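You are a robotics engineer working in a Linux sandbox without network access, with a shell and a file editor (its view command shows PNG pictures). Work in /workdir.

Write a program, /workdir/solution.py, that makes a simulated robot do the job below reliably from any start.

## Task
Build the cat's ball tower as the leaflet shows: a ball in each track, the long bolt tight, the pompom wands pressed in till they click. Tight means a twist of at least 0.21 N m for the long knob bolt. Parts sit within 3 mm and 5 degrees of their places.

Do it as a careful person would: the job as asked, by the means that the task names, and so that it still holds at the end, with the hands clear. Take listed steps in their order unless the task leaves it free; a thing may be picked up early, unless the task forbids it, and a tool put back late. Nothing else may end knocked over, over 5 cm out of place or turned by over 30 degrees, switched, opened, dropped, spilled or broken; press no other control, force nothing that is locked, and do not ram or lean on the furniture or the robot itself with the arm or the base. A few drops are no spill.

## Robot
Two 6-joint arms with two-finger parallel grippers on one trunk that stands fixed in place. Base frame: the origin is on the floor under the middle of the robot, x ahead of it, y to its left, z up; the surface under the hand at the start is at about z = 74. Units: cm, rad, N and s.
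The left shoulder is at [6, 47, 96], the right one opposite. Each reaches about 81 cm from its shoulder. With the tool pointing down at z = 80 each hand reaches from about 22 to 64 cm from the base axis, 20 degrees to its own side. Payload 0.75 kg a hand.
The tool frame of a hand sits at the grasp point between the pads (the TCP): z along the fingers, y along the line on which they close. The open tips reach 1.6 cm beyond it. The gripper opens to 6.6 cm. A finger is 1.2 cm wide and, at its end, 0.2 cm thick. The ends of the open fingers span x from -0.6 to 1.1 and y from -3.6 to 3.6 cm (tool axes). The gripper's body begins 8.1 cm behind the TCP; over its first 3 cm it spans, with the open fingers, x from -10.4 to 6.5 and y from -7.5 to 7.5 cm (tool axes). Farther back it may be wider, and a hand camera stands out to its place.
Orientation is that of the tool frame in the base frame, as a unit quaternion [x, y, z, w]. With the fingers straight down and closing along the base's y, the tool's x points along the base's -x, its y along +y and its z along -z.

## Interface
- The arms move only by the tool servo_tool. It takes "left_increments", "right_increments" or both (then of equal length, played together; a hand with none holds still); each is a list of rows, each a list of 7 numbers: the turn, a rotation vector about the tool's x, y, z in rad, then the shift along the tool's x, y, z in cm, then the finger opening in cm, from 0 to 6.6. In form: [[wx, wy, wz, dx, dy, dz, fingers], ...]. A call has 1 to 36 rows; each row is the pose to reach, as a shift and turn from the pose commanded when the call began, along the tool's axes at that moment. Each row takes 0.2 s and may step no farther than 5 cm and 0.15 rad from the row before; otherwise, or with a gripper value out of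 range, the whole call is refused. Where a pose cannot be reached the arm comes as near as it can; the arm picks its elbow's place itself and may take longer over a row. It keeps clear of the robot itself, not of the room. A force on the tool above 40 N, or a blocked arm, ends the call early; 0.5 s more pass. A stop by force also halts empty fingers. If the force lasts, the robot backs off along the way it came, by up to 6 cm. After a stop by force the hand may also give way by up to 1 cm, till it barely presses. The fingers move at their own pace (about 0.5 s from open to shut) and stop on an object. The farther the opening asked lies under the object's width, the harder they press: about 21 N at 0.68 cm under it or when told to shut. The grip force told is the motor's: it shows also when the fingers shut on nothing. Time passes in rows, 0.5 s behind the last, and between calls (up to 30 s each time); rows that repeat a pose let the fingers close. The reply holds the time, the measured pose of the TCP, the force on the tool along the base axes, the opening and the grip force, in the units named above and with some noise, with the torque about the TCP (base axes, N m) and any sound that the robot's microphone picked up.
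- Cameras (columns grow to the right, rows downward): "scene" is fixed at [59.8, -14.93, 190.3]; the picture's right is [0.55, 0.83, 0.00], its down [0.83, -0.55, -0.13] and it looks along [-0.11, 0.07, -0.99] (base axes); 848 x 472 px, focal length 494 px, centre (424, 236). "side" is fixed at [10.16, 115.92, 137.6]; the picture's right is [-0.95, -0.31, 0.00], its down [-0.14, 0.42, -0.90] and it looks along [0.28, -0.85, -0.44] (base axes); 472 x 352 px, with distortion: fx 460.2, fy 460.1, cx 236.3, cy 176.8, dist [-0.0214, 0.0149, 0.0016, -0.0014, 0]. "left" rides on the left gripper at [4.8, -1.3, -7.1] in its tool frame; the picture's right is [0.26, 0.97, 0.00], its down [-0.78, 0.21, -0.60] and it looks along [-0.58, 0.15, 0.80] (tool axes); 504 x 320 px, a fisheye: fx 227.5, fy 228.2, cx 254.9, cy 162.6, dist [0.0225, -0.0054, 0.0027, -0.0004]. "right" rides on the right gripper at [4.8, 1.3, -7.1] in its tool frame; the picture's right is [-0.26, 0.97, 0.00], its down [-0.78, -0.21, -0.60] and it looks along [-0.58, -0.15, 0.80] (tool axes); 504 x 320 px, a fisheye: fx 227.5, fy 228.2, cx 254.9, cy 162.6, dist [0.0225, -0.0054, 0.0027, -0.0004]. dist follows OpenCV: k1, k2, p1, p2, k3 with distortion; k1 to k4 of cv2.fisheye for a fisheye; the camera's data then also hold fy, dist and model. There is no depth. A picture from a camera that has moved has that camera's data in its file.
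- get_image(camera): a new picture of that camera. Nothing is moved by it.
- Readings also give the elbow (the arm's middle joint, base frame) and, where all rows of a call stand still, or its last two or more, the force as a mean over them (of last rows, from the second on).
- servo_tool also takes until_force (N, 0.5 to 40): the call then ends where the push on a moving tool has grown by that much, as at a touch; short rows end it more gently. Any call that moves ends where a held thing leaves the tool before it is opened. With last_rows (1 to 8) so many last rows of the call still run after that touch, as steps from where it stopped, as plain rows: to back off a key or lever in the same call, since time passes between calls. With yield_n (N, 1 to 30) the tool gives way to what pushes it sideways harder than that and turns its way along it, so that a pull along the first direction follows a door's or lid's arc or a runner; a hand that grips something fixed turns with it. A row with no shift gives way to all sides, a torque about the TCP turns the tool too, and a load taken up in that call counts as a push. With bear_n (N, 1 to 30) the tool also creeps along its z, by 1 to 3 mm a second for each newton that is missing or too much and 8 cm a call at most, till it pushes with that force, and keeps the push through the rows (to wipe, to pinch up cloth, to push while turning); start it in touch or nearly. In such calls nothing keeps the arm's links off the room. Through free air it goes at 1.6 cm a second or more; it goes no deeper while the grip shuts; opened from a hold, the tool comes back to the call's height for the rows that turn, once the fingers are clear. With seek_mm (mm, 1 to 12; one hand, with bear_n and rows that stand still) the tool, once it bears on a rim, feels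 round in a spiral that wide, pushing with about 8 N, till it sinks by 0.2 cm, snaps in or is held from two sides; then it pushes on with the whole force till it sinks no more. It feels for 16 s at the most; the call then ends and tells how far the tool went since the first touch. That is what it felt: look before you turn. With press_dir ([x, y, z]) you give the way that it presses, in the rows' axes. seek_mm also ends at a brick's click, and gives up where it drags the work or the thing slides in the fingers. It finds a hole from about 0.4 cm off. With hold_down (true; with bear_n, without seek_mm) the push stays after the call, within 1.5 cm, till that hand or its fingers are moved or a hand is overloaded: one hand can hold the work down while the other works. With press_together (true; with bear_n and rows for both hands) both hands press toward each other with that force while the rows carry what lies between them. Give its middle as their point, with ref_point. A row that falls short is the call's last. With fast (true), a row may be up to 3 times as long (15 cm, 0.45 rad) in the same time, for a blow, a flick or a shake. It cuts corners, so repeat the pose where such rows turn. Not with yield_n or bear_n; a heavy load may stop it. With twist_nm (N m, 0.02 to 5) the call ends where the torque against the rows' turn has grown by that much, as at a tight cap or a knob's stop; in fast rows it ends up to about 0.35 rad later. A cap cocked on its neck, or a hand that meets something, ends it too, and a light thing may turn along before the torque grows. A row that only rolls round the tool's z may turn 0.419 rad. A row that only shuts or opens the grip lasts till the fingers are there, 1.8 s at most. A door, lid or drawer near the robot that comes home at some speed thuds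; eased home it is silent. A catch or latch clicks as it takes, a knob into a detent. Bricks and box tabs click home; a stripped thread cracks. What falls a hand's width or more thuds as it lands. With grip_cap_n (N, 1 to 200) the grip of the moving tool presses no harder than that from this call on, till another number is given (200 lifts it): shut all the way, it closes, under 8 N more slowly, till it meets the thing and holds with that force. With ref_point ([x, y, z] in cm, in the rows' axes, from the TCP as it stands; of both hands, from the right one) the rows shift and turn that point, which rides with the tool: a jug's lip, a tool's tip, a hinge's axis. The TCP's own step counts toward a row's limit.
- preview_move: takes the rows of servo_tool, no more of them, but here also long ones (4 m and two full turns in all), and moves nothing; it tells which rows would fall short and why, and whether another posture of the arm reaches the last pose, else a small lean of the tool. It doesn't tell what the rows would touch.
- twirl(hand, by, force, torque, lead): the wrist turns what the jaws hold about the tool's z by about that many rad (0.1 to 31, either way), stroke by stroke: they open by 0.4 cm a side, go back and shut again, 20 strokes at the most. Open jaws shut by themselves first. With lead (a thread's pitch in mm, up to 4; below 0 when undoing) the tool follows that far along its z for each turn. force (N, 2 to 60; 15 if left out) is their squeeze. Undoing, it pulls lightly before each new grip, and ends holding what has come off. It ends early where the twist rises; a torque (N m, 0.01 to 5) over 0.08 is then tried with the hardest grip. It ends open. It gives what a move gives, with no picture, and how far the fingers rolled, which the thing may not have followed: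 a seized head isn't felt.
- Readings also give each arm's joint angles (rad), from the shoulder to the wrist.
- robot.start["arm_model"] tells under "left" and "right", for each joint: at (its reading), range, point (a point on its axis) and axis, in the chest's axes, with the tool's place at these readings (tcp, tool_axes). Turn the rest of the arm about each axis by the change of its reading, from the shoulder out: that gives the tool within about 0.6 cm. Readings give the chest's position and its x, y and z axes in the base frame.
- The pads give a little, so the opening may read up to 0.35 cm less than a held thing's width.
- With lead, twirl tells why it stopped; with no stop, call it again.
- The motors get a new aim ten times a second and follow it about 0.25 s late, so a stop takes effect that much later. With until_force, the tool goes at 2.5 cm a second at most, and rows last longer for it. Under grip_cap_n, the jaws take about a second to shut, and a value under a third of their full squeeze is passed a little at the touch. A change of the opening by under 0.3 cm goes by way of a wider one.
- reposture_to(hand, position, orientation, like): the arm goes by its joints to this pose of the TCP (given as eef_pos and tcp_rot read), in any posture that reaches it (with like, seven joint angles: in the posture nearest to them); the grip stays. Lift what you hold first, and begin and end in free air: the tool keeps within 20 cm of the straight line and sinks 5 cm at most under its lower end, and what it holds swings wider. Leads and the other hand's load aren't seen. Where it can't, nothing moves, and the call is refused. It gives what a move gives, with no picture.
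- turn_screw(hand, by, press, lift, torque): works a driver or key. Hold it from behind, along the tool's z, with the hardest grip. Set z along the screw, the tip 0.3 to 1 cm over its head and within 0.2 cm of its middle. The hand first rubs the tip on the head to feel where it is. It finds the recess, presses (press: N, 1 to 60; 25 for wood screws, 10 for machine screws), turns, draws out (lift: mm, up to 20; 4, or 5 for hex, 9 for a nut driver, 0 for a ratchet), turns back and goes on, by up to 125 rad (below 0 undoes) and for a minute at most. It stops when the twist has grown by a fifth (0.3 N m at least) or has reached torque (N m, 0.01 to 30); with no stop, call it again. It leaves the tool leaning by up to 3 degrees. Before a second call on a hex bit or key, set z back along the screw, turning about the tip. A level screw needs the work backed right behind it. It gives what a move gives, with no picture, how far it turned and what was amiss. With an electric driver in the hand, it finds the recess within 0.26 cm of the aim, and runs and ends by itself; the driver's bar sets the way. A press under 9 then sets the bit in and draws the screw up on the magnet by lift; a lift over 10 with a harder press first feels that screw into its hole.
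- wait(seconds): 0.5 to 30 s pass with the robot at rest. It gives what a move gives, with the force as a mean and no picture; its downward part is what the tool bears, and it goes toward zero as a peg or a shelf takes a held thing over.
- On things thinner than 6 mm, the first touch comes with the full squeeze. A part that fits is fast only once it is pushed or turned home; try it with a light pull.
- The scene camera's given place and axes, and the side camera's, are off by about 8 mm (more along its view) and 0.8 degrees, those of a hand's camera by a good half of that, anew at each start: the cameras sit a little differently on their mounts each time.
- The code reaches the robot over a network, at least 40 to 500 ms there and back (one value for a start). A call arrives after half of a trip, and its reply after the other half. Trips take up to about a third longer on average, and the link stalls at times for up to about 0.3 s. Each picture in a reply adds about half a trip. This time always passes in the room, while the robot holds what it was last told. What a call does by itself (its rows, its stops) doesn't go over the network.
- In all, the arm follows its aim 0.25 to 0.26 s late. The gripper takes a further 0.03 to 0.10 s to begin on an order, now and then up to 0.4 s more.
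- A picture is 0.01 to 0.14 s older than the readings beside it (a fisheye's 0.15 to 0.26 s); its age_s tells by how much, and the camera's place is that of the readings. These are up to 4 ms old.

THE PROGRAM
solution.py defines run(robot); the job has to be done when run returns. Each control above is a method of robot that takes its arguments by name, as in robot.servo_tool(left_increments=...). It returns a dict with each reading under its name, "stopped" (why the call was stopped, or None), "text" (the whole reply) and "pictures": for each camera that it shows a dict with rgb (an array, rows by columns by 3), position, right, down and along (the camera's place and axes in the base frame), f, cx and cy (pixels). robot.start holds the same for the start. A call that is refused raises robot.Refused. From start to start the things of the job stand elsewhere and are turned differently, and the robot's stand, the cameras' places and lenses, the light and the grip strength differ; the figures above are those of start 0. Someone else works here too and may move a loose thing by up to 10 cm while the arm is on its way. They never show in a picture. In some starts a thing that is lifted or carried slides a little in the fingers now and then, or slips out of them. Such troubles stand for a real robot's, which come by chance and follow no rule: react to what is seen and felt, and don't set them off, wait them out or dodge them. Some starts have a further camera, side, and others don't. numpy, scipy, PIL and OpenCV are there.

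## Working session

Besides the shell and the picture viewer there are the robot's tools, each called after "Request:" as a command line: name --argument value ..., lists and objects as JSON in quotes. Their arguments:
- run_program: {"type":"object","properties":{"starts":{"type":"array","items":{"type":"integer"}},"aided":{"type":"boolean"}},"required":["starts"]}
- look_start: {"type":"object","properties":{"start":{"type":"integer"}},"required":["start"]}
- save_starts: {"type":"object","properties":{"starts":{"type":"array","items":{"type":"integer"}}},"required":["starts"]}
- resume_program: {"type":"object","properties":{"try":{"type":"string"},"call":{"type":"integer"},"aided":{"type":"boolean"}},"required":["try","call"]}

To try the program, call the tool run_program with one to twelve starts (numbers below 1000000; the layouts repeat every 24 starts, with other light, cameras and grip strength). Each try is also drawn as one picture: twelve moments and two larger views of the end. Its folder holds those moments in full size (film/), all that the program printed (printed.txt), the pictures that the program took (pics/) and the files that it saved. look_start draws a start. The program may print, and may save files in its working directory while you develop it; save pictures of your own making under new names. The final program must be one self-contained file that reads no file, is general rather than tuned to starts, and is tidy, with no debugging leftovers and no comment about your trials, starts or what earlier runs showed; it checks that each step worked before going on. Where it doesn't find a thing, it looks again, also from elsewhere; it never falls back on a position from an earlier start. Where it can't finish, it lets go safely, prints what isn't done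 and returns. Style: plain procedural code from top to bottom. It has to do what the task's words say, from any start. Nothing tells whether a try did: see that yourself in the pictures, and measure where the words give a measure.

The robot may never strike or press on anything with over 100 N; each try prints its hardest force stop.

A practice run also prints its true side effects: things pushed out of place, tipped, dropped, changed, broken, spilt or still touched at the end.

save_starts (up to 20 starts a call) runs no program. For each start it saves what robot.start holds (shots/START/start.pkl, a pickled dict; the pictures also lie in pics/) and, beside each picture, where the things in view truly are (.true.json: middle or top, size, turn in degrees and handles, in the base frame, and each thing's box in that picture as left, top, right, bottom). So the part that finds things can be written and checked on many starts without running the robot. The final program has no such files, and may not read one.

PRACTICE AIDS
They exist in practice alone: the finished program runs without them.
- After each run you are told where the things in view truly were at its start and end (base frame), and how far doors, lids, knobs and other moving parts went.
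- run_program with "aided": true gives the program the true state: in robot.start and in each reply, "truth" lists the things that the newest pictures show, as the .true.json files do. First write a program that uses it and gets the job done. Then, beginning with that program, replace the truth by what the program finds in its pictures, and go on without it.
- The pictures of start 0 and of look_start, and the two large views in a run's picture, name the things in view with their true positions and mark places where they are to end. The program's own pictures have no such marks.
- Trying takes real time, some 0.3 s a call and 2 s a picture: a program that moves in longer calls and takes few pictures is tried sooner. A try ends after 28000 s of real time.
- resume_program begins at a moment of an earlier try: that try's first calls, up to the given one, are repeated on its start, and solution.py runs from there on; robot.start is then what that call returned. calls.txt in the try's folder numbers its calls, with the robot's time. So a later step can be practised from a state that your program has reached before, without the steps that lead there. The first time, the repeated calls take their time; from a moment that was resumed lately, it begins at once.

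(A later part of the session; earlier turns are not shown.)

```bash
cd /workdir && cat src/a_head.py src/b_arm.py
```

```text
"""Builds the cat's ball tower.

Lengths are in cm, angles in rad unless named in degrees, and poses are 4 x 4 matrices in the base frame.
"""
from itertools import product

import cv2
import numpy as np
from scipy import ndimage
from scipy.optimize import nnls
from scipy.spatial.distance import cdist
from scipy.spatial.transform import Rotation

HANDS = ("left", "right")
UP = np.array([0.0, 0.0, 1.0])
DEG = np.pi / 180
TABLE = 74.0
BOARD = 74.9
GROUND = (TABLE + BOARD) / 2

# Every thing is a stack of cylinders (radius, bottom, top) about its own z.
SHAPES = {
    "base": [(11.8, -2.8, 0.0)],
    "wide": [(10.0, -2.0, 0.0)],
    "narrow": [(8.6, -2.0, 0.0)],
    "roof": [(7.0, -2.2, 0.0), (1.5, 0.0, 1.4)],
    "post": [(0.51, -2.35, -1.45), (0.81, -1.45, 1.45), (0.51, 1.45, 2.35)],
    "ball": [(1.1, -1.8, 1.8), (1.8, -1.1, 1.1)],
    "bolt": [(0.27, -18.7, -0.8), (1.5, -0.8, 0.8)],
    "wand": [(0.51, -2.05, -1.15), (0.81, -1.15, 1.1), (0.35, 1.1, 4.8), (1.3, 4.8, 7.5)],
    "shaft": [(0.28, -18.7, -12.7), (0.28, -12.7, -6.7), (0.28, -6.7, -0.8)],
    "thread": [(0.29, -18.7, -15.8)],
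    "knob": [(1.5, -0.8, 0.8)],
    "tower": [(10.0, 0.0, 5.0), (8.6, 5.0, 10.0), (3.2, 10.0, 14.0)],
    "mast": [(2.3, 0.0, 16.0)],
    "tube": [(0.9, -8.5, 0.0)],
    "leaflet": [(26.0, -2.0, 0.0)],
}
DISCS = ("base", "wide", "narrow", "roof")
COUNTS = {"base": 1, "wide": 1, "narrow": 1, "roof": 1, "ball": 3, "wand": 3, "bolt": 1, "post": 9}
WIDTHS = {"wide": 0.4, "narrow": 0.4, "roof": 3.0, "ball": 3.6, "wand": 1.6, "bolt": 0.6, "post": 1.6}
HUB = {"base": 7.2, "wide": 5.4, "narrow": 4.0}
GROOVE, RIM, BEVEL = 1.5, 0.4, 0.08
PIN = 0.9
POST_RING = 2.4
WAND_RING = 5.0
BALL = 1.8
POMPOM, POMPOM_HEIGHT = 1.37, 6.15
SHAFT = 17.9
TIGHT = 0.21


# ---------------------------------------------------------------- geometry

def unit(v):
    v = np.asarray(v, float)
    return v / np.maximum(np.linalg.norm(v, axis=-1, keepdims=True), 1e-12)


def length(v):
    return np.linalg.norm(v, axis=-1)


def wrap(angle, period=2 * np.pi):
    return (angle + period / 2) % period - period / 2


def bearing(v):
    return np.arctan2(v[1], v[0])


def level(angle):
    angle = np.asarray(angle, float)
    return np.stack([np.cos(angle), np.sin(angle), 0 * angle], -1)


def rot_x(a):
    c, s = np.cos(a), np.sin(a)
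    return np.array([[1, 0, 0], [0, c, -s], [0, s, c]])


def rot_y(a):
    c, s = np.cos(a), np.sin(a)
    return np.array([[c, 0, s], [0, 1, 0], [-s, 0, c]])


def rot_z(a):
    c, s = np.cos(a), np.sin(a)
    return np.array([[c, -s, 0], [s, c, 0], [0, 0, 1]])


def rot(vector):
    return cv2.Rodrigues(np.array(vector, float))[0]


def rotvec(R):
    return Rotation.from_matrix(R[:3, :3]).as_rotvec()


def swing(a, b):
    """The shortest turn that takes direction a to direction b."""
    axis = np.cross(a, b)
    return rot(unit(axis) * np.arctan2(length(axis), np.dot(a, b)))


def pose(position=(0, 0, 0), R=None):
    T = np.eye(4)
    T[:3, 3] = position
    if R is not None:
        T[:3, :3] = R
    return T


def inverse(T):
    return pose(-T[:3, :3].T @ T[:3, 3], T[:3, :3].T)


def apply(T, points):
    return np.asarray(points, float) @ T[:3, :3].T + T[:3, 3]


def shifted(T, shift):
    return pose(T[:3, 3] + shift, T[:3, :3])


def raised(T, height):
    return shifted(T, height * UP)


def nudged(T, step):
    return pose(T[:3, 3] + step[:3], rot(step[3:]) @ T[:3, :3])


def step_to(A, B):
    return np.r_[B[:3, 3] - A[:3, 3], rotvec(B[:3, :3] @ A[:3, :3].T)]


# ---------------------------------------------------------------- arms

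UPPER_ARM, FOREARM, HAND_LENGTH, SHOULDER_ZERO = 30.594, 30.0, 19.98, 1.375
LOWEST = np.array([-2.25, -1.15, 0.3, -2.55, 0.08, -3.02])
HIGHEST = np.array([2.25, 1.218, 2.75, 2.55, 2.17, 3.02])
RESERVE = np.array([0.09, 0.003, 0.08, 0.09, 0.05, 0.09])
SOFTNESS = np.array([4.0, 4.0, 5.0, 10.0, 8.0, 10.0]) / 1000
PINCH = np.array([0.25, 0.0, 1.1])
# Cross-sections of a finger: z, least x, greatest x, inner y, outer y.
FINGER = np.array([(1.6, -0.25, 0.75, 0.0, 0.2), (-0.5, -1.0, 1.2, 0.2, 1.1), (-2.8, -1.83, 1.66, 0.43, 2.1),
                   (-3.7, -2.15, 1.9, 0.5, 2.4), (-4.6, -2.5, 2.7, 0.55, 2.6), (-5.6, -2.8, 3.05, 0.6, 2.7),
                   (-6.4, -2.8, 3.0, 0.6, 2.8), (-8.0, -2.8, 2.7, 0.6, 3.2)])
# Spheres (x, y, z, radius) round the rest of the hand.
PALM = np.array([(0, y, -9.8, 2.5) for y in (-5.3, -2.7, 0, 2.7, 5.3)]
                + [(5.4, y, -8.1, 1.4) for y in (-1.3, 1.3)] + [(-8.8, y, -11.9, 3.0) for y in (-0.7, 0.7)]
                + [(-0.5, 0, -12, 3.7), (0, 0, -16, 3.5), (0, 0, -20, 4.0)])
# An arm's tilt turns its tool's orientation as read into the one it really has; all poses here are the real ones.
ARMS = {hand: {"tilt": np.eye(3)} for hand in HANDS}
SOUNDS = []


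class Trouble(Exception):
    """A step did not work out."""


# A picture with nothing of use in it can also leave the sums without a result.
MISHAPS = (Trouble, ValueError, IndexError, ArithmeticError, cv2.error)


def other(hand):
    return "left" if hand == "right" else "right"


def tool_pose(hand, q):
    waist = rot_z(q[0])
    forearm = waist @ rot_y(q[1] + q[2] - np.pi / 2)
    R = forearm @ rot_x(q[3]) @ rot_y(q[4]) @ rot_x(q[5]) @ rot_y(np.pi / 2)
    upper = waist @ rot_y(q[1] - SHOULDER_ZERO)
    reach = UPPER_ARM * upper[:, 0] + FOREARM * forearm[:, 0] + HAND_LENGTH * R[:, 2]
    return pose(ARMS[hand]["shoulder"] + reach, ARMS[hand]["tilt"] @ R)


def joints(hand, T):
    """Joint angles for one pose or many; beyond its reach the arm is stretched."""
    R = ARMS[hand]["tilt"].T @ T[..., :3, :3]
    wrist = T[..., :3, 3] - HAND_LENGTH * R[..., 2] - ARMS[hand]["shoulder"]
    waist = np.arctan2(wrist[..., 1], wrist[..., 0])
    rise = np.arcsin(wrist[..., 2] / length(wrist))
    d = np.clip(length(wrist), 5, 60.45)
    above = np.arccos((UPPER_ARM ** 2 + d * d - FOREARM ** 2) / (2 * UPPER_ARM * d))
    dip = np.arccos((FOREARM ** 2 + d * d - UPPER_ARM ** 2) / (2 * FOREARM * d)) - rise
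    out = level(waist)
    x = out * np.cos(dip)[..., None] - UP * np.sin(dip)[..., None]
    z = out * np.sin(dip)[..., None] + UP * np.cos(dip)[..., None]
    W = np.stack([x, level(waist + np.pi / 2), z], -2) @ R
    shoulder = SHOULDER_ZERO - rise - above
    return np.stack([waist, shoulder, np.pi / 2 - shoulder + dip, np.arctan2(W[..., 1, 2], -W[..., 2, 2]),
                     np.arccos(np.clip(W[..., 0, 2], -1, 1)), np.arctan2(W[..., 0, 1], -W[..., 0, 0])], -1)


def slack(hand, T):
    """The least angle by which the joints stay inside their working range; below zero out of reach."""
    q = joints(hand, T)
    return (np.minimum(q - LOWEST, HIGHEST - q) - RESERVE).min(-1)


def strain(hand, T):
    """A cost for joints near their limits and for a wrist that is nearly straight; infinite out of reach."""
    margin, bend = slack(hand, T), joints(hand, T)[..., 4]
    return np.where(margin > 0, 80 * np.maximum(0.3 - margin, 0) ** 2 + 30 * np.maximum(0.62 - bend, 0) ** 2, np.inf)


def jacobian_at(hand, q):
    T = tool_pose(hand, q)
    return np.array([step_to(T, tool_pose(hand, q + d)) for d in np.eye(6) * 1e-4]).T / 1e-4


def friction(hand, q):
    """By how much each joint's command has to lead it: the middle and the half width of the band in which it sticks."""
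    out = max(length((apply(tool_pose(hand, q), [0, 0, -14]) - ARMS[hand]["shoulder"])[:2]) - 31, -8)
    return (np.array([0, -0.65 * out, 1, 0, -2, 0]) / 1000, np.array([3.5, 15 + 0.32 * out, 6, 3, 4, 3]) / 1000)


def listen(reply):
    if reply.get("heard"):
        SOUNDS.append(str(reply["heard"]))
    return reply


def take_readings(reply):
    for hand, arm in ARMS.items():
        arm["tool"] = pose(reply[hand + "_eef_pos"], arm["tilt"] @ Rotation.from_quat(reply[hand + "_tcp_rot"]).as_matrix())
        arm["gap"] = reply[hand + "_finger_gap"]
        arm["force"] = np.array(reply[hand + "_contact_force"])
        arm["torque"] = np.array(reply[hand + "_wrist_torque"])
    return listen(reply)


def set_up_arms(robot):
    take_readings(robot.start)
    for hand, arm in ARMS.items():
        shoulder = np.add(robot.start["arm_model"][hand]["point"][1], robot.start["chest position"])
        arm.update(shoulder=shoulder, command=arm["tool"], opening=6.6, drift=np.zeros(6), play=np.zeros(6), trust=0.5, load=None)
        arm["eye"] = camera(robot.start["pictures"][hand])
        arm["eye"]["T"] = arm["mount"] = find_mount(arm["eye"], hand, arm["gap"])
        cover_fingers(arm["eye"], np.eye(4), 6.6)


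def forget_command(hand):
    """After a call that ends by itself the command lies near the tool; the next free move tells the rest."""
    ARMS[hand].update(command=ARMS[hand]["tool"], trust=0.0)


def resting(hand):
    """Whether something bears the tool up with more force than the joints' friction can feign."""
    return ARMS[hand]["force"][2] > 17


def row(hand, T):
    arm = ARMS[hand]
    step, axes = step_to(arm["command"], T), arm["command"][:3, :3].T
    return [float(value) for value in (*axes @ step[3:], *axes @ arm["tilt"] @ step[:3], arm["opening"])]


def send(robot, hand, commands, **options):
    """Plays commanded poses, one a row. Gives the last reply."""
    arm = ARMS[hand]
    rows = [arm["command"]]
    for T in commands:
        start, step = rows[-1], step_to(rows[-1], T)
        count = int(max(length(step[:3]) / 4.9, length(step[3:]) / 0.147)) + 1
        rows += [nudged(start, step * (k + 1) / count) for k in range(count)]
    for first in range(1, len(rows), 36):
        part = rows[first:first + 36]
        try:
            reply = take_readings(robot.servo_tool(**{hand + "_increments": [row(hand, T) for T in part]}, **options))
        except robot.Refused as refusal:
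            raise Trouble(f"a move was refused: {refusal}")
        arm["command"] = part[-1]
        short = any("out of reach" in name for name in reply)
        if reply["stopped"] or short:
            forget_command(hand)
            break
    if arm["load"] and arm["gap"] < 0.4 * WIDTHS[arm["load"]["kind"]] - 0.06:
        arm["load"]["state"], arm["load"] = "loose", None
        raise Trouble("a part slipped out of the fingers")
    if short or reply["stopped"] and not options:
        raise Trouble("the arm was stopped on its way")
    return reply


def follow(robot, hand, path, push=None, rest=1, free=True, **options):
    """Takes the joints along a path, one entry a row, leading each by its friction and by a wanted push (N)."""
    arm = ARMS[hand]
    start = joints(hand, arm["tool"])
    middle, band = friction(hand, start)
    state = np.clip((joints(hand, arm["command"]) - start - arm["drift"] - middle) / band, -1, 1)
    path = np.array([start] + list(path))
    commands = []
    for k in range(1, len(path)):
        state = np.clip(state + (path[min(k + 1, len(path) - 1)] - path[k - 1]) / 0.001, -1, 1)
        middle, band = friction(hand, path[k])
        q = path[k] + middle + band * state + arm["drift"]
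        if push is not None:
            q = q + SOFTNESS * (jacobian_at(hand, path[k])[:3].T @ push[k - 1]) / 100
        commands.append(tool_pose(hand, np.clip(q, LOWEST, HIGHEST)))
    arm["play"] = state
    reply = send(robot, hand, commands + commands[-1:] * rest, **options)
    if free and not reply["stopped"] and not resting(hand):
        miss = np.clip(path[-1] - joints(hand, arm["tool"]), -0.04, 0.04)
        arm["drift"] = np.clip(arm["drift"] + (1 - arm["trust"]) * miss * (np.abs(state) > 0.9), -0.06, 0.06)
        arm["trust"] = 0.5
    return reply


def paced(hand, path, speed):
    """Picks rows from a finely divided joint path so that the tool starts and stops gently."""
    poses = [tool_pose(hand, q) for q in path]
    steps = np.array([step_to(a, b) for a, b in zip(poses, poses[1:])])
    cost = np.max([length(steps[:, :3]), length(steps[:, 3:]) * 32, np.abs(np.diff(path, axis=0)).max(1) * 26], 0)
    along = np.r_[0, np.cumsum(cost + 1e-6)]
    count = 1
    while True:
        k = np.arange(count)
        strides = np.minimum(speed * np.minimum(0.3 + 0.5 * k, 0.15 + 0.35 * k[::-1]), speed)
        if strides.sum() >= along[-1]:
            break
        count += 1
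    marks = np.cumsum(strides) * along[-1] / strides.sum()
    return np.array([np.interp(marks, along, joint) for joint in np.transpose(path)]).T


def line(A, B, count):
    step = step_to(A, B)
    return np.array([nudged(A, step * share) for share in np.linspace(0, 1, count)])


def glide(robot, hand, goal, speed=2.5, **options):
    """A straight move; speed in cm a row."""
    return follow(robot, hand, paced(hand, joints(hand, line(ARMS[hand]["tool"], goal, 16)), speed), **options)


def miss_at(hand, goal, point):
    """The shift and turn that a point riding with the tool still has to make."""
    return step_to(ARMS[hand]["tool"] @ pose(point), goal @ pose(point))


def inch(robot, hand, miss, point):
    """One small step, made mostly by the joints that need not turn back for it."""
    arm = ARMS[hand]
    q = joints(hand, arm["tool"])
    jacobian = jacobian_at(hand, q)
    jacobian[:3] += np.cross(jacobian[3:].T, arm["tool"][:3, :3] @ point).T
    weight = np.array([30, 30, 12, 45, 45, 60])
    reluctance = np.array([150, 60, 100, 40, 40, 20]) + np.array([225, 900, 150, 60, 60, 30]) * [1 - arm["play"], 1 + arm["play"]]
    system = np.vstack([np.hstack([jacobian, -jacobian]) * weight[:, None], np.diag(reluctance.ravel())])
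    step = np.subtract(*nnls(system, np.r_[miss * weight, np.zeros(12)])[0].reshape(2, 6))
    play = np.where(np.abs(step) > 0.0006, np.sign(step), arm["play"])
    step = np.clip(step, -0.03, 0.03) + 0.6 * friction(hand, q)[1] * (play - arm["play"])
    arm["play"] = play
    send(robot, hand, [tool_pose(hand, np.clip(joints(hand, arm["command"]) + step, LOWEST, HIGHEST))])


def trim(robot, hand, goal, point=PINCH, within=0.1):
    for _ in range(4):
        miss = miss_at(hand, goal, point)
        note("trim", miss * [1, 1, 1, 57, 57, 57])  # dev
        if length(miss * [1, 1, 0.6, 0, 0, 2]) < within or ARMS[hand]["force"][2] > 12 and miss[2] < 0:
            break
        inch(robot, hand, miss, point)


def settle(robot, hand, goal, point=PINCH, within=0.1, speed=1.5):
    """A straight move that ends exactly."""
    for _ in range(2):
        glide(robot, hand, goal, speed)
        if length(miss_at(hand, goal, point)[:3]) < 0.5 or resting(hand):
            break
    trim(robot, hand, goal, point, within)


def adjust(robot, hand, goal, point=PINCH, within=0.12):
    """Like settle, but by small steps alone where the tool is nearly there."""
    far = length(miss_at(hand, goal, point) * [1, 1, 1, 12, 12, 12]) > 0.6
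    (settle if far else trim)(robot, hand, goal, point, within)


def relax(robot, hand):
    """Takes all push off the tool where it stands."""
    q = joints(hand, ARMS[hand]["tool"])
    send(robot, hand, [tool_pose(hand, q + friction(hand, q)[0] + ARMS[hand]["drift"])] * 2)


def touch_down(robot, hand, way):
    """Goes on along the fingers, this far at most, until they rest on the table."""
    arm, start = ARMS[hand], ARMS[hand]["tool"]
    for depth in np.arange(0.6, way, 0.3):
        goal = drawn_back(start, -depth)
        follow(robot, hand, [np.clip(joints(hand, goal), LOWEST, HIGHEST)], free=False)
        note("touch", depth, miss_at(hand, goal, PINCH)[:3], arm["force"])  # dev
        if arm["force"][2] > 11 and miss_at(hand, goal, PINCH)[2] < -0.3:
            return relax(robot, hand)


def fingers(robot, hand, opening, **options):
    ARMS[hand]["opening"] = float(np.clip(opening, 0, 6.6))
    return send(robot, hand, [ARMS[hand]["command"]] * 2, **options)


def aim(heading, lean=0.0):
    """The tool pointing down with its camera facing the heading, the fingers swung that way by lean."""
    return rot_z(heading) @ rot_y(-lean) @ np.diag([-1.0, 1.0, -1.0])


def hand_spheres(gap):
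    """Spheres (x, y, z, radius) in the tool's frame that stand for a hand; its fingers are bare points."""
    heights = np.array([1.6, 1.1, 0.5, -0.2, -1.0, -1.9, -2.8, -3.7, -4.6, -5.6, -6.8])
    x0, x1, y0, y1 = (np.interp(-heights, -FINGER[:, 0], column) for column in FINGER.T[1:])
    points = [np.stack([x, side * (gap / 2 + y), heights, 0 * x], 1)
              for side in (-1, 1) for x in (x0, (x0 + x1) / 2, x1) for y in (y0, y1)]
    return np.vstack(points + [PALM])


def placed(T, spheres):
    """Spheres that ride on one pose or many, in the base frame."""
    centres = spheres[:, :3] @ np.swapaxes(T[..., :3, :3], -1, -2) + T[..., None, :3, 3]
    return np.concatenate([centres, np.broadcast_to(spheres[:, 3:], centres.shape[:-1] + (1,))], -1)


def link_spheres(hand, T):
    q = joints(hand, T)
    shoulder, wrist = ARMS[hand]["shoulder"], T[..., None, :3, 3] - HAND_LENGTH * T[..., None, :3, 2]
    rise = SHOULDER_ZERO - q[..., 1:2]
    elbow = (shoulder + UPPER_ARM * (level(q[..., 0]) * np.cos(rise) + UP * np.sin(rise)))[..., None, :]
    shares = np.linspace(0, 1, 7)[:-1, None]
    centres = np.concatenate([shoulder + (elbow - shoulder) * shares, elbow + (wrist - elbow) * shares], -2)
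    return np.concatenate([centres, np.full(centres.shape[:-1] + (1,), 4.3)], -1)


def pinching(point, R):
    """The tool's pose with this orientation and the middle of its finger ends on this point."""
    return pose(np.asarray(point, float) - R @ PINCH, R)


def drawn_back(T, distance):
    return T @ pose(-distance * UP)
```

```bash
cd /workdir && cat src/e_plan.py src/k_main.py
```

```text
# ---------------------------------------------------------------- keeping clear of things
# A thing is a dict of kind, pose T and state: loose, held, built, fixed, or doubtful for a holder of unknown height.

WORLD = {"things": [], "shift": np.zeros(3), "failures": [], "free places": [], "brought": False, "idle twists": []}
DICE = np.random.default_rng(0)
BRUSH = -0.4
# Boxes (least and greatest corner) that the arms stay out of: the robot's own bench, and what adjoins the table's ends.
BENCH = np.array([(-30, -70, 0), (18.5, 70, 86)])
TABLE_ENDS = np.array([[(-200, -200, 0), (200, -69, 250)], [(-13, 54.5, 0), (200, 200, 92)]])


def things(state, kind=None):
    return [thing for thing in WORLD["things"] if thing["state"] == state and kind in (None, thing["kind"])]


def solids(kind):
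    """A thing as hollow cylinders: inner radius, outer radius, bottom, top."""
    if kind in HUB:
        radius, bottom, top = SHAPES[kind][0]
        return [(-9, HUB[kind], bottom, top), (-9, radius, bottom, -GROOVE), (radius - RIM, radius, bottom, top)]
    return [(-9, *cylinder) for cylinder in SHAPES[kind]]


def distance_to(kind, T, spheres):
    local = apply(inverse(T), spheres[..., :3])
    r, z = np.hypot(local[..., 0], local[..., 1]), local[..., 2]
    least = np.inf
    for inner, outer, bottom, top in solids(kind):
        across, along = np.maximum(inner - r, r - outer), np.maximum(bottom - z, z - top)
        gap = np.hypot(np.maximum(across, 0), np.maximum(along, 0)) + np.minimum(np.maximum(across, along), 0)
        least = np.minimum(least, (gap - spheres[..., 3]).min(-1))
    return least


def between(a, b):
    """The least gap between each set of spheres in a and the spheres b."""
    gaps = cdist(a[..., :3].reshape(-1, 3), b[:, :3]) - b[:, 3]
    return (gaps.min(1).reshape(a.shape[:-1]) - a[..., 3]).min(-1)


def part_spheres(kind):
    if kind in DISCS:
        radius, bottom, _ = SHAPES[kind][0]
        centres = np.vstack([circle(bottom / 2 * UP, r, int(3 * r), "", 0)[0] for r in (radius - 1, radius - 4.5)])
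        return np.c_[centres, np.full(len(centres), 1.1)]
    if kind == "ball":
        return np.array([[0, 0, 0, BALL]])
    return np.array([(0, 0, z, radius) for radius, bottom, top in SHAPES[kind]
                     for z in np.linspace(bottom + radius, top - radius, 2 + int(top - bottom))])


def underside(kind, T):
    """The point under a part's middle, level with its lowest point."""
    spheres = placed(T, part_spheres(kind))
    return np.array([*spheres[:, :2].mean(0), (spheres[:, 2] - spheres[:, 3]).min()])


def room_for(hand, tools, gap, skip=None, load=None, partner=False):
    """How far the arm stays from the table, the things and the other arm, for each of these tool poses."""
    body = hand_spheres(gap)
    body[:, 3] += 0.7 * (body[:, 3] > 0)
    if load is not None:
        body = np.vstack([body, placed(load["grip"], part_spheres(load["kind"]))])
    spheres = np.concatenate([placed(tools, body), link_spheres(hand, tools)], -2)
    solid = spheres[0, :, 3] > 0
    room = (spheres[..., 2] - spheres[..., 3] - np.where(solid, BOARD, TABLE - 2)).min(-1)
    for least, greatest in [BENCH, *(TABLE_ENDS + WORLD["middle"] * [1, 1, 0] if "middle" in WORLD else [])]:
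        outside = length(spheres[..., :3] - np.clip(spheres[..., :3], least, greatest))
        room = np.minimum(room, (outside - spheres[..., 3]).min(-1) - 1)
    low, high = spheres[..., :3].min((0, 1)), spheres[..., :3].max((0, 1))
    for thing in WORLD["things"]:
        centre, size = thing["T"][:3, 3], np.abs(SHAPES[thing["kind"]]).max()
        if thing is not skip and thing["state"] != "held" and length(centre - np.clip(centre, low, high)) < size + 7:
            gap = distance_to(thing["kind"], thing["T"], spheres)
            room = np.minimum(room, np.maximum(gap - 0.3, 0.2 + 0.03 * gap) if thing["state"] == "doubtful" else gap)
    far = ARMS[other(hand)]
    others = [placed(far["tool"], PALM), link_spheres(other(hand), far["tool"])]
    if not partner:
        others.append(placed(far["tool"], hand_spheres(far["gap"])[::4] + [0, 0, 0, 1]))
        if far["load"]:
            others.append(placed(far["tool"] @ far["load"]["grip"], part_spheres(far["load"]["kind"])))
    return np.minimum(room, between(spheres[:, solid | (np.arange(len(solid)) % 4 == 0)], np.vstack(others)) - 1)


def effort(hand, tools, gap, backs=(), rises=(), **options):
    """A cost for each tool pose, with the ways drawn back and raised from it; infinite where the arm cannot go."""
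    flat = tools.reshape(-1, 4, 4)
    stations = np.array([flat] + [drawn_back(flat, back) for back in backs] + [pose(rise * UP) @ flat for rise in rises])
    cost = strain(hand, stations).max(0)
    room = np.full(len(flat), 3.0)
    for poses in stations:
        alive = np.isfinite(cost) & (room > BRUSH)
        if alive.any():
            room[alive] = np.minimum(room[alive], room_for(hand, poses[alive], gap, **options))
    cost += np.where(room > BRUSH, 1.2 / np.maximum(room, 0.2) - 0.4 + 30 * np.maximum(0.2 - room, 0), np.inf)
    return (cost + 0.15 * (joints(hand, flat)[:, [3, 5]] ** 2).sum(1)).reshape(tools.shape[:-2])


def route(hand, start, goal):
    """By how much the way between two poses lacks room, and its joint path.

    It goes over the lowest height that keeps clear, and if need be swings round where the arm is folded most.
    """
    arm, best = ARMS[hand], (np.inf, None)
    even = np.linspace(0, 1, 30)[:, None]
    outward = length(goal[:2, 3] - arm["shoulder"][:2]) > length(start[:2, 3] - arm["shoulder"][:2])
    folded = np.clip(1.5 * even - 0.5 * ((np.arange(6) > 0) == outward), 0, 1)
    for height, shares in product((0, 84, 89, 94, 100, 106, 112, 119), (even, folded)):
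        up, down = (joints(hand, line(T, raised(T, max(height - T[2, 3], 0)), 10)) for T in (start, goal))
        path = np.vstack([up, up[-1] + shares * (down[-1] - up[-1]), down[::-1]])
        path = np.clip(ndimage.uniform_filter1d(np.pad(path, ((2, 2), (0, 0)), "edge"), 5, 0, mode="nearest"), LOWEST, HIGHEST)
        path[:, 2] = np.maximum(path[:, 2], min(0.65, path[0, 2], path[-1, 2]))
        tools = np.array([tool_pose(hand, q) for q in path])
        room = room_for(hand, tools, max(arm["gap"], arm["opening"]), load=arm["load"])
        ends = [room[k] + 0.25 * length(tools[:, :3, 3] - tools[k, :3, 3]) - 0.4 for k in (0, -1)]
        lack = (np.minimum(np.min(ends, 0), 3.0) - room).max()
        if lack < best[0] - 0.1:
            best = (lack, path)
        if lack <= 0:
            break
    if best[0] > 0: note("route", hand, height, best[0])  # dev
    return best


def home(hand):
    """The arm folded back over the robot's own bench; with a part in it the hand stays over the table, beside the tower."""
    side, shoulder = 1 if hand == "right" else -1, ARMS[hand]["shoulder"]
    if not ARMS[hand]["load"]:
        return pose(shoulder + [-3, 23 * side, 10], aim(97 * DEG * side))
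    point = np.array([*WORLD["middle"][:2], 99]) - [7, 30 * side, 0]
    return pose(point, aim(bearing(point - shoulder), (55 if ARMS[hand]["load"]["kind"] == "bolt" else 15) * DEG))


def travel(robot, hand, goal):
    """A move through free air, by way of the arm's home if the direct way is too tight."""
    arm = ARMS[hand]
    lack, path = route(hand, arm["tool"], goal)
    if lack > 1:
        lacks, legs = zip(route(hand, arm["tool"], home(hand)), route(hand, home(hand), goal))
        if max(lacks) < lack - 0.5:
            path = np.vstack(legs)
    follow(robot, hand, paced(hand, path, 3.2 if arm["load"] else 4.4))


def park(robot, hand):
    if length((ARMS[hand]["tool"] - home(hand))[:3, 3]) > 3:
        travel(robot, hand, home(hand))


def empty_first():
    return sorted(HANDS, key=lambda hand: ARMS[hand]["load"] is not None)


# ---------------------------------------------------------------- ways to hold a part

HEADINGS = np.arange(36) * 10 * DEG
TURNS = np.array([pose(R=rot_z(heading)) for heading in HEADINGS])
FLIP = pose(R=rot_x(np.pi))
HAND_OVER, PUT_DOWN = 5.0, 20.0
BOLT_RELEASE = 0.4


def styles(kind):
    """Ways to hold a part: upside down or not, the pinched point, the lean in degrees, a cost to fit it so, and any roll."""
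    if kind in HUB:
        return [(0, (0, side * (SHAPES[kind][0][0] - RIM / 2), -0.85), lean, (lean / 22) ** 2)
                for side in (-1, 1) for lean in (-12, 0, 12, 22, 32, 40)]
    if kind == "roof":
        return [(0, (0, 0, 0.8), lean, (lean / 30) ** 2) for lean in (0, 10, 20, 28, 35, 42)]
    if kind == "ball":
        return ([(flip, (0, 0, 0), lean, 0) for flip in (0, 1) for lean in (0, 15, 28, 38, 46, 53, 60)]
                + [(0, -short * aim(0, lean * DEG)[:, 2], lean, 2 + 25 * short ** 2, roll)
                   for short in (0, 0.4, 0.7, 1.0, 1.7) for lean in (44, 50, 54, 58) for roll in (-135, -45, 0, 45, 135)])
    if kind == "bolt":
        return ([(0, (0.1, 0, -14.3), lean, ((lean - 55) / 8) ** 2) for lean in (53, 58, 64)]
                + [(0, (np.sign(lean) * (0.6 - 0.035 * down), 0, -down), lean, np.inf)
                   for down in (8.0, 6.0, 10.0, 4.5, 12.0, 3.0, 14.0) for lean in (60, 75, 90, 105, 118, -65, -90, -115)])
    across = (60, 75, 90, 105, 120, -60, -75, -90, -105, -120)
    if kind == "wand":
        return ([(0, (0, 0, 0.55), lean, ((lean - 33) / 10) ** 2) for lean in (30, 38, 46)]
                + [(0, (0, 0, -0.75), lean, np.inf) for lean in across + (150, -150, 180)]
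                + [(0, (0, 0, 0.7), lean, np.inf) for lean in across])
    return ([(flip, (0, 0, up), lean, ((lean - 32) / 13) ** 2 + 3 * (up - 0.8))
             for flip in (0, 1) for up in (0.8, 1.1) for lean in (12, 23, 31, 38, 45)]
            + [(flip, (0, 0, 1.05), lean, np.inf) for flip in (0, 1) for lean in across])


def grasps(kind):
    """Tool poses in the part's frame, by style and heading."""
    return np.array([(FLIP if flip else np.eye(4)) @ TURNS @ pinching(point, aim(0, lean * DEG) @ rot_z(sum(roll) * DEG))
                     for flip, point, lean, _, *roll in styles(kind)])


def placings(kind, place, grip):
    """All poses in the tower's frame in which a part is in its place."""
    if kind == "ball":
        turns = np.array([pose(R=aim(heading, lean * DEG) @ grip[:3, :3]) for heading in HEADINGS[::2] for lean in (10, 25, 40)])
        return np.vstack([pose(turn[:3, :3] @ place[:3, 3]) @ turns for turn in TURNS[::3]])
    return place @ (TURNS[::12] if kind in DISCS else TURNS)


def placing_effort(hand, kind, poses, grasp):
    tools = WORLD["tower"] @ poses @ grasp
    if kind == "bolt":
        lowest = BOLT_RELEASE - apply(grasp, PINCH)[2]
        return effort(hand, pose(lowest * UP) @ tools, 1.5, backs=(4,), rises=(4, 7))
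    cost = effort(hand, tools, WIDTHS[kind] + 0.9, backs=(3,), rises=(5,))
    return cost + 8 * (1 + tools[..., 2, 2]) if kind == "ball" else cost


def fitting_costs(kind, place):
    """For each hand and grasp, the cost of fitting the part with it."""
    table, costs = grasps(kind), {}
    for hand in HANDS:
        costs[hand], known = np.full(table.shape[:2], np.inf), {}
        for k, (_, point, lean, cost, *_) in enumerate(styles(kind)):
            if kind in DISCS:
                costs[hand][k] = cost + np.tile(placing_effort(hand, kind, place, table[k]).reshape(3, 12).min(0), 3)
            elif np.isfinite(cost):
                key, grasp = kind == "ball" or (point, lean), pinching(point, aim(0, lean * DEG))
                if key not in known:
                    known[key] = placing_effort(hand, kind, placings(kind, place, inverse(grasp)), grasp).min()
                costs[hand][k] = cost + known[key]
    return costs


def cost_to_go(kind, costs, hand):
    """The cost of getting a part fitted from each grasp: at once, by the other hand, handed back, or put down first."""
    passed, returned = HAND_OVER + costs[other(hand)].min(), 2 * HAND_OVER + costs[hand].min()
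    if kind == "wand":
        # Two hands share a wand's foot only with one high and one low on it, and it is fitted from high.
        low = np.array([[style[1][2] < 0] for style in styles(kind)])
        passed, returned = np.where(low, passed, np.inf), np.where(low, np.inf, returned)
    return np.minimum(costs[hand], np.minimum(np.minimum(passed, returned), PUT_DOWN + min(map(np.min, costs.values()))))


def best_grasp(hand, thing, costs, chance, near=None):
    """The cheapest way for this hand to take a loose thing: its cost and the tool's pose in the thing's frame."""
    kind = thing["kind"]
    table = grasps(kind)
    tools = thing["T"] @ table
    dig = underside(kind, thing["T"])[2] - placed(tools, hand_spheres(WIDTHS[kind] + 0.8))[..., 2].min(-1)
    usable = (tools[..., 2, 2] < (-0.4 if kind == "ball" else -0.45)) & (np.abs(tools[..., 2, 1]) < 0.66) & (dig < 0.3)
    cost = np.full(usable.shape, np.inf)
    if usable.any():
        cost[usable] = effort(hand, tools[usable], WIDTHS[kind] + 1.0, backs=(2, 5, 9), rises=(5,), skip=thing)
    cost += cost_to_go(kind, costs, hand) + 5 * (1 + tools[..., 2, 2]) + 4 * np.abs(tools[..., 2, 1]) + 6 * np.maximum(dig, 0)
    cost += chance * DICE.random(cost.shape)
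    if near is not None:
        cost += np.minimum(3 * np.abs(tools - near)[..., :3, :3].max((-1, -2)), 1)
    best = np.unravel_index(cost.argmin(), cost.shape)
    return cost[best], table[best]


def plan_meeting(giver, costs):
    """Where one hand holds a part out over the table, and the grasp with which the other takes it; or None."""
    taker, thing = other(giver), ARMS[giver]["load"]
    kind, grip = thing["kind"], thing["grip"]
    table, cost = grasps(kind).reshape(-1, 4, 4), cost_to_go(kind, costs, taker).ravel()
    cost[cost >= PUT_DOWN + min(map(np.min, costs.values()))] = np.inf
    holder = placed(inverse(grip), hand_spheres(ARMS[giver]["gap"]))
    apart = np.min([between(placed(table, hand_spheres(WIDTHS[kind] + wider)), holder) for wider in (0, 2)], 0)
    cost = np.where(apart > 0.3, cost + 2.5 / np.clip(apart, 0.3, 3), np.inf)
    keep = np.isfinite(cost) & (cost < cost.min() + 4)
    table, cost = table[keep], cost[keep]

    count, tower = 1500, WORLD["tower"][:3, 3]
    near = tower[0] - (8 if kind in DISCS else 15)
    points = DICE.uniform([near, max(tower[1] + 14, -12), 83], [near + 14, 24, 99], (count, 3))
    if kind in DISCS:
        parts = np.array([pose(point, rot_z(DICE.uniform(0, 2 * np.pi))) for point in points])
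    else:
        turns = DICE.uniform([-50, 20, -170], [50, 115, 170], (count, 3)) * DEG
        parts = np.array([pinching(point, aim(bearing(point - ARMS[giver]["shoulder"]) + a, b) @ rot_z(c)) @ grip
                          for point, (a, b, c) in zip(points, turns)])
    giving = effort(giver, parts @ inverse(grip), WIDTHS[kind] + 1.5, backs=(5,), load=thing, partner=True)
    giving += 0.12 * (points[:, 2] - 83)
    chosen = np.argsort(giving)[:300]
    tools = parts[chosen, None] @ table
    total = giving[chosen, None] + cost
    total = total + strain(taker, drawn_back(tools, -2.5)) / 2 + 4 * np.maximum(tools[..., 2, :3] @ [-0.3, 0, 0.95] + 0.35, 0)
    rough = total + strain(taker, tools) + 0.15 * (joints(taker, tools)[..., [3, 5]] ** 2).sum(-1)
    rows, columns = np.unravel_index(np.argsort(rough, None)[:500], rough.shape)
    if not len(rows):
        return None
    total = total[rows, columns] + effort(taker, tools[rows, columns], WIDTHS[kind] + 2.5, backs=(5, 10), partner=True)
    if not np.isfinite(total.min()):
        return None
    best = total.argmin()
    note("meeting", total[best], parts[chosen[rows[best]]][:3, 3])  # dev
    return parts[chosen[rows[best]]] @ inverse(grip), table[columns[best]]


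# ---------------------------------------------------------------- the job

def farthest_first(points):
    tower = WORLD["tower"]
    shoulder = ARMS[nearest_hand(tower[:3, 3])]["shoulder"]
    return sorted(points, key=lambda point: -length(apply(tower, point) - shoulder))


def leaflet_steps():
    """The parts in the leaflet's order, each with its place."""
    steps = []
    for floor, (below, above) in enumerate(zip(DISCS, DISCS[1:])):
        top = 5.0 * floor
        steps += [("post", pose(hole + (top + 1.5) * UP)) for hole in farthest_first(hole_places(below))]
        steps.append(("ball", pose([(HUB[below] + SHAPES[below][0][0] - RIM) / 2, 0, top - GROOVE + BALL])))
        steps.append((above, pose((top + 3.0 - SHAPES[above][0][1]) * UP)))
    roof = steps[-1][1][2, 3]
    steps.append(("bolt", pose((roof + 2.2) * UP)))
    return steps + [("wand", pose(hole + (roof + 1.2) * UP)) for hole in farthest_first(hole_places("roof"))]


def fit_part(robot, kind, place):
    """Gets one part into its place, unless the last one that left the fingers has come to sit there."""
    action = {"post": fit_post, "ball": fit_ball, "bolt": fit_bolt, "wand": fit_wand}.get(kind, fit_disc_on_posts)
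    there = WORLD["brought"] and not any(arm["load"] for arm in ARMS.values()) and in_place(robot, kind, place)
    if not there and not action(robot, kind, place):
        raise Trouble(f"the {kind} does not sit in its place")
    WORLD["brought"] = False
    SOUNDS.clear()
    add_to_tower(kind, place)


def back_off(robot):
    """Gets both hands out of whatever they are near."""
    for hand in empty_first():
        arm = ARMS[hand]
        if arm["load"] and arm["load"]["kind"] == "wand" and clicked():
            let_go(robot, hand)
        load = arm["load"]
        if not load and arm["opening"] < arm["gap"] + 0.1 and arm["gap"] < 6:
            fingers(robot, hand, arm["gap"] + 0.8, grip_cap_n=200)
        if room_for(hand, arm["tool"][None], arm["gap"], load=load)[0] > 3:
            continue
        goal = drawn_back(arm["tool"], 4)
        if load:
            foot, top = underside(load["kind"], arm["tool"] @ load["grip"]), top_disc()["T"][:3, 3]
            goal = raised(arm["tool"], max(4, (top[2] + 5 - foot[2]) * (length((foot - top)[:2]) < 4)))
        glide(robot, hand, goal, 1.5)


def keep_trying(robot, action, *details):
    """Does one step, beginning anew with a fresh look at the table after each mishap."""
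    for attempt in range(10):
        try:
            if attempt:
                back_off(robot)
            if things("built"):
                survey(robot)
            for hand in HANDS:
                if ARMS[hand]["load"] and attempt % 2 == 0:
                    set_down(robot, hand)
                    survey(robot)
            return action(robot, *details)
        except MISHAPS as mishap:
            note("TROUBLE", mishap, "" if isinstance(mishap, Trouble) else traceback.format_exc())  # dev
            DEV["troubles"].append(str(mishap))  # dev
            if len(DEV["troubles"]) > DEV["patience"]: raise  # dev
            last = mishap
    raise last


def clear_hands(robot):
    """Puts down what is still held and takes both arms away from the work."""
    for attempt in range(4):
        try:
            if attempt or any(arm["load"] for arm in ARMS.values()):
                back_off(robot)
            for hand in empty_first():
                if ARMS[hand]["load"]:
                    set_down(robot, hand)
                park(robot, hand)
            return
        except MISHAPS as mishap:
            print(f"Clearing the hands: {mishap}")


def run(robot):
    robot = Spy(robot); DEV["truth"] = robot.truth  # dev
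    set_up_arms(robot)
    try:
        keep_trying(robot, find_base)
        keep_trying(robot, find_holder)
        WORLD["steps"] = leaflet_steps()  # dev
        for kind, place in leaflet_steps():
            keep_state(len(things("built")) - 1)  # dev
            keep_trying(robot, fit_part, kind, place)
            if kind == "bolt":
                keep_state("tighten")  # dev
                keep_trying(robot, tighten_bolt, place)
        print("The tower is built.")
    except MISHAPS as mishap:
        missing = {kind: count - len(things("built", kind)) for kind, count in COUNTS.items() if kind != "base"}
        parts = ", ".join(f"{count} x {kind}" for kind, count in missing.items() if count)
        print(f"Not done, as {mishap}. Still to be fitted: {parts}.")
    clear_hands(robot)
    keep_state("end"); print(len(things("built")) - 1, len(DEV["troubles"]))  # dev
```

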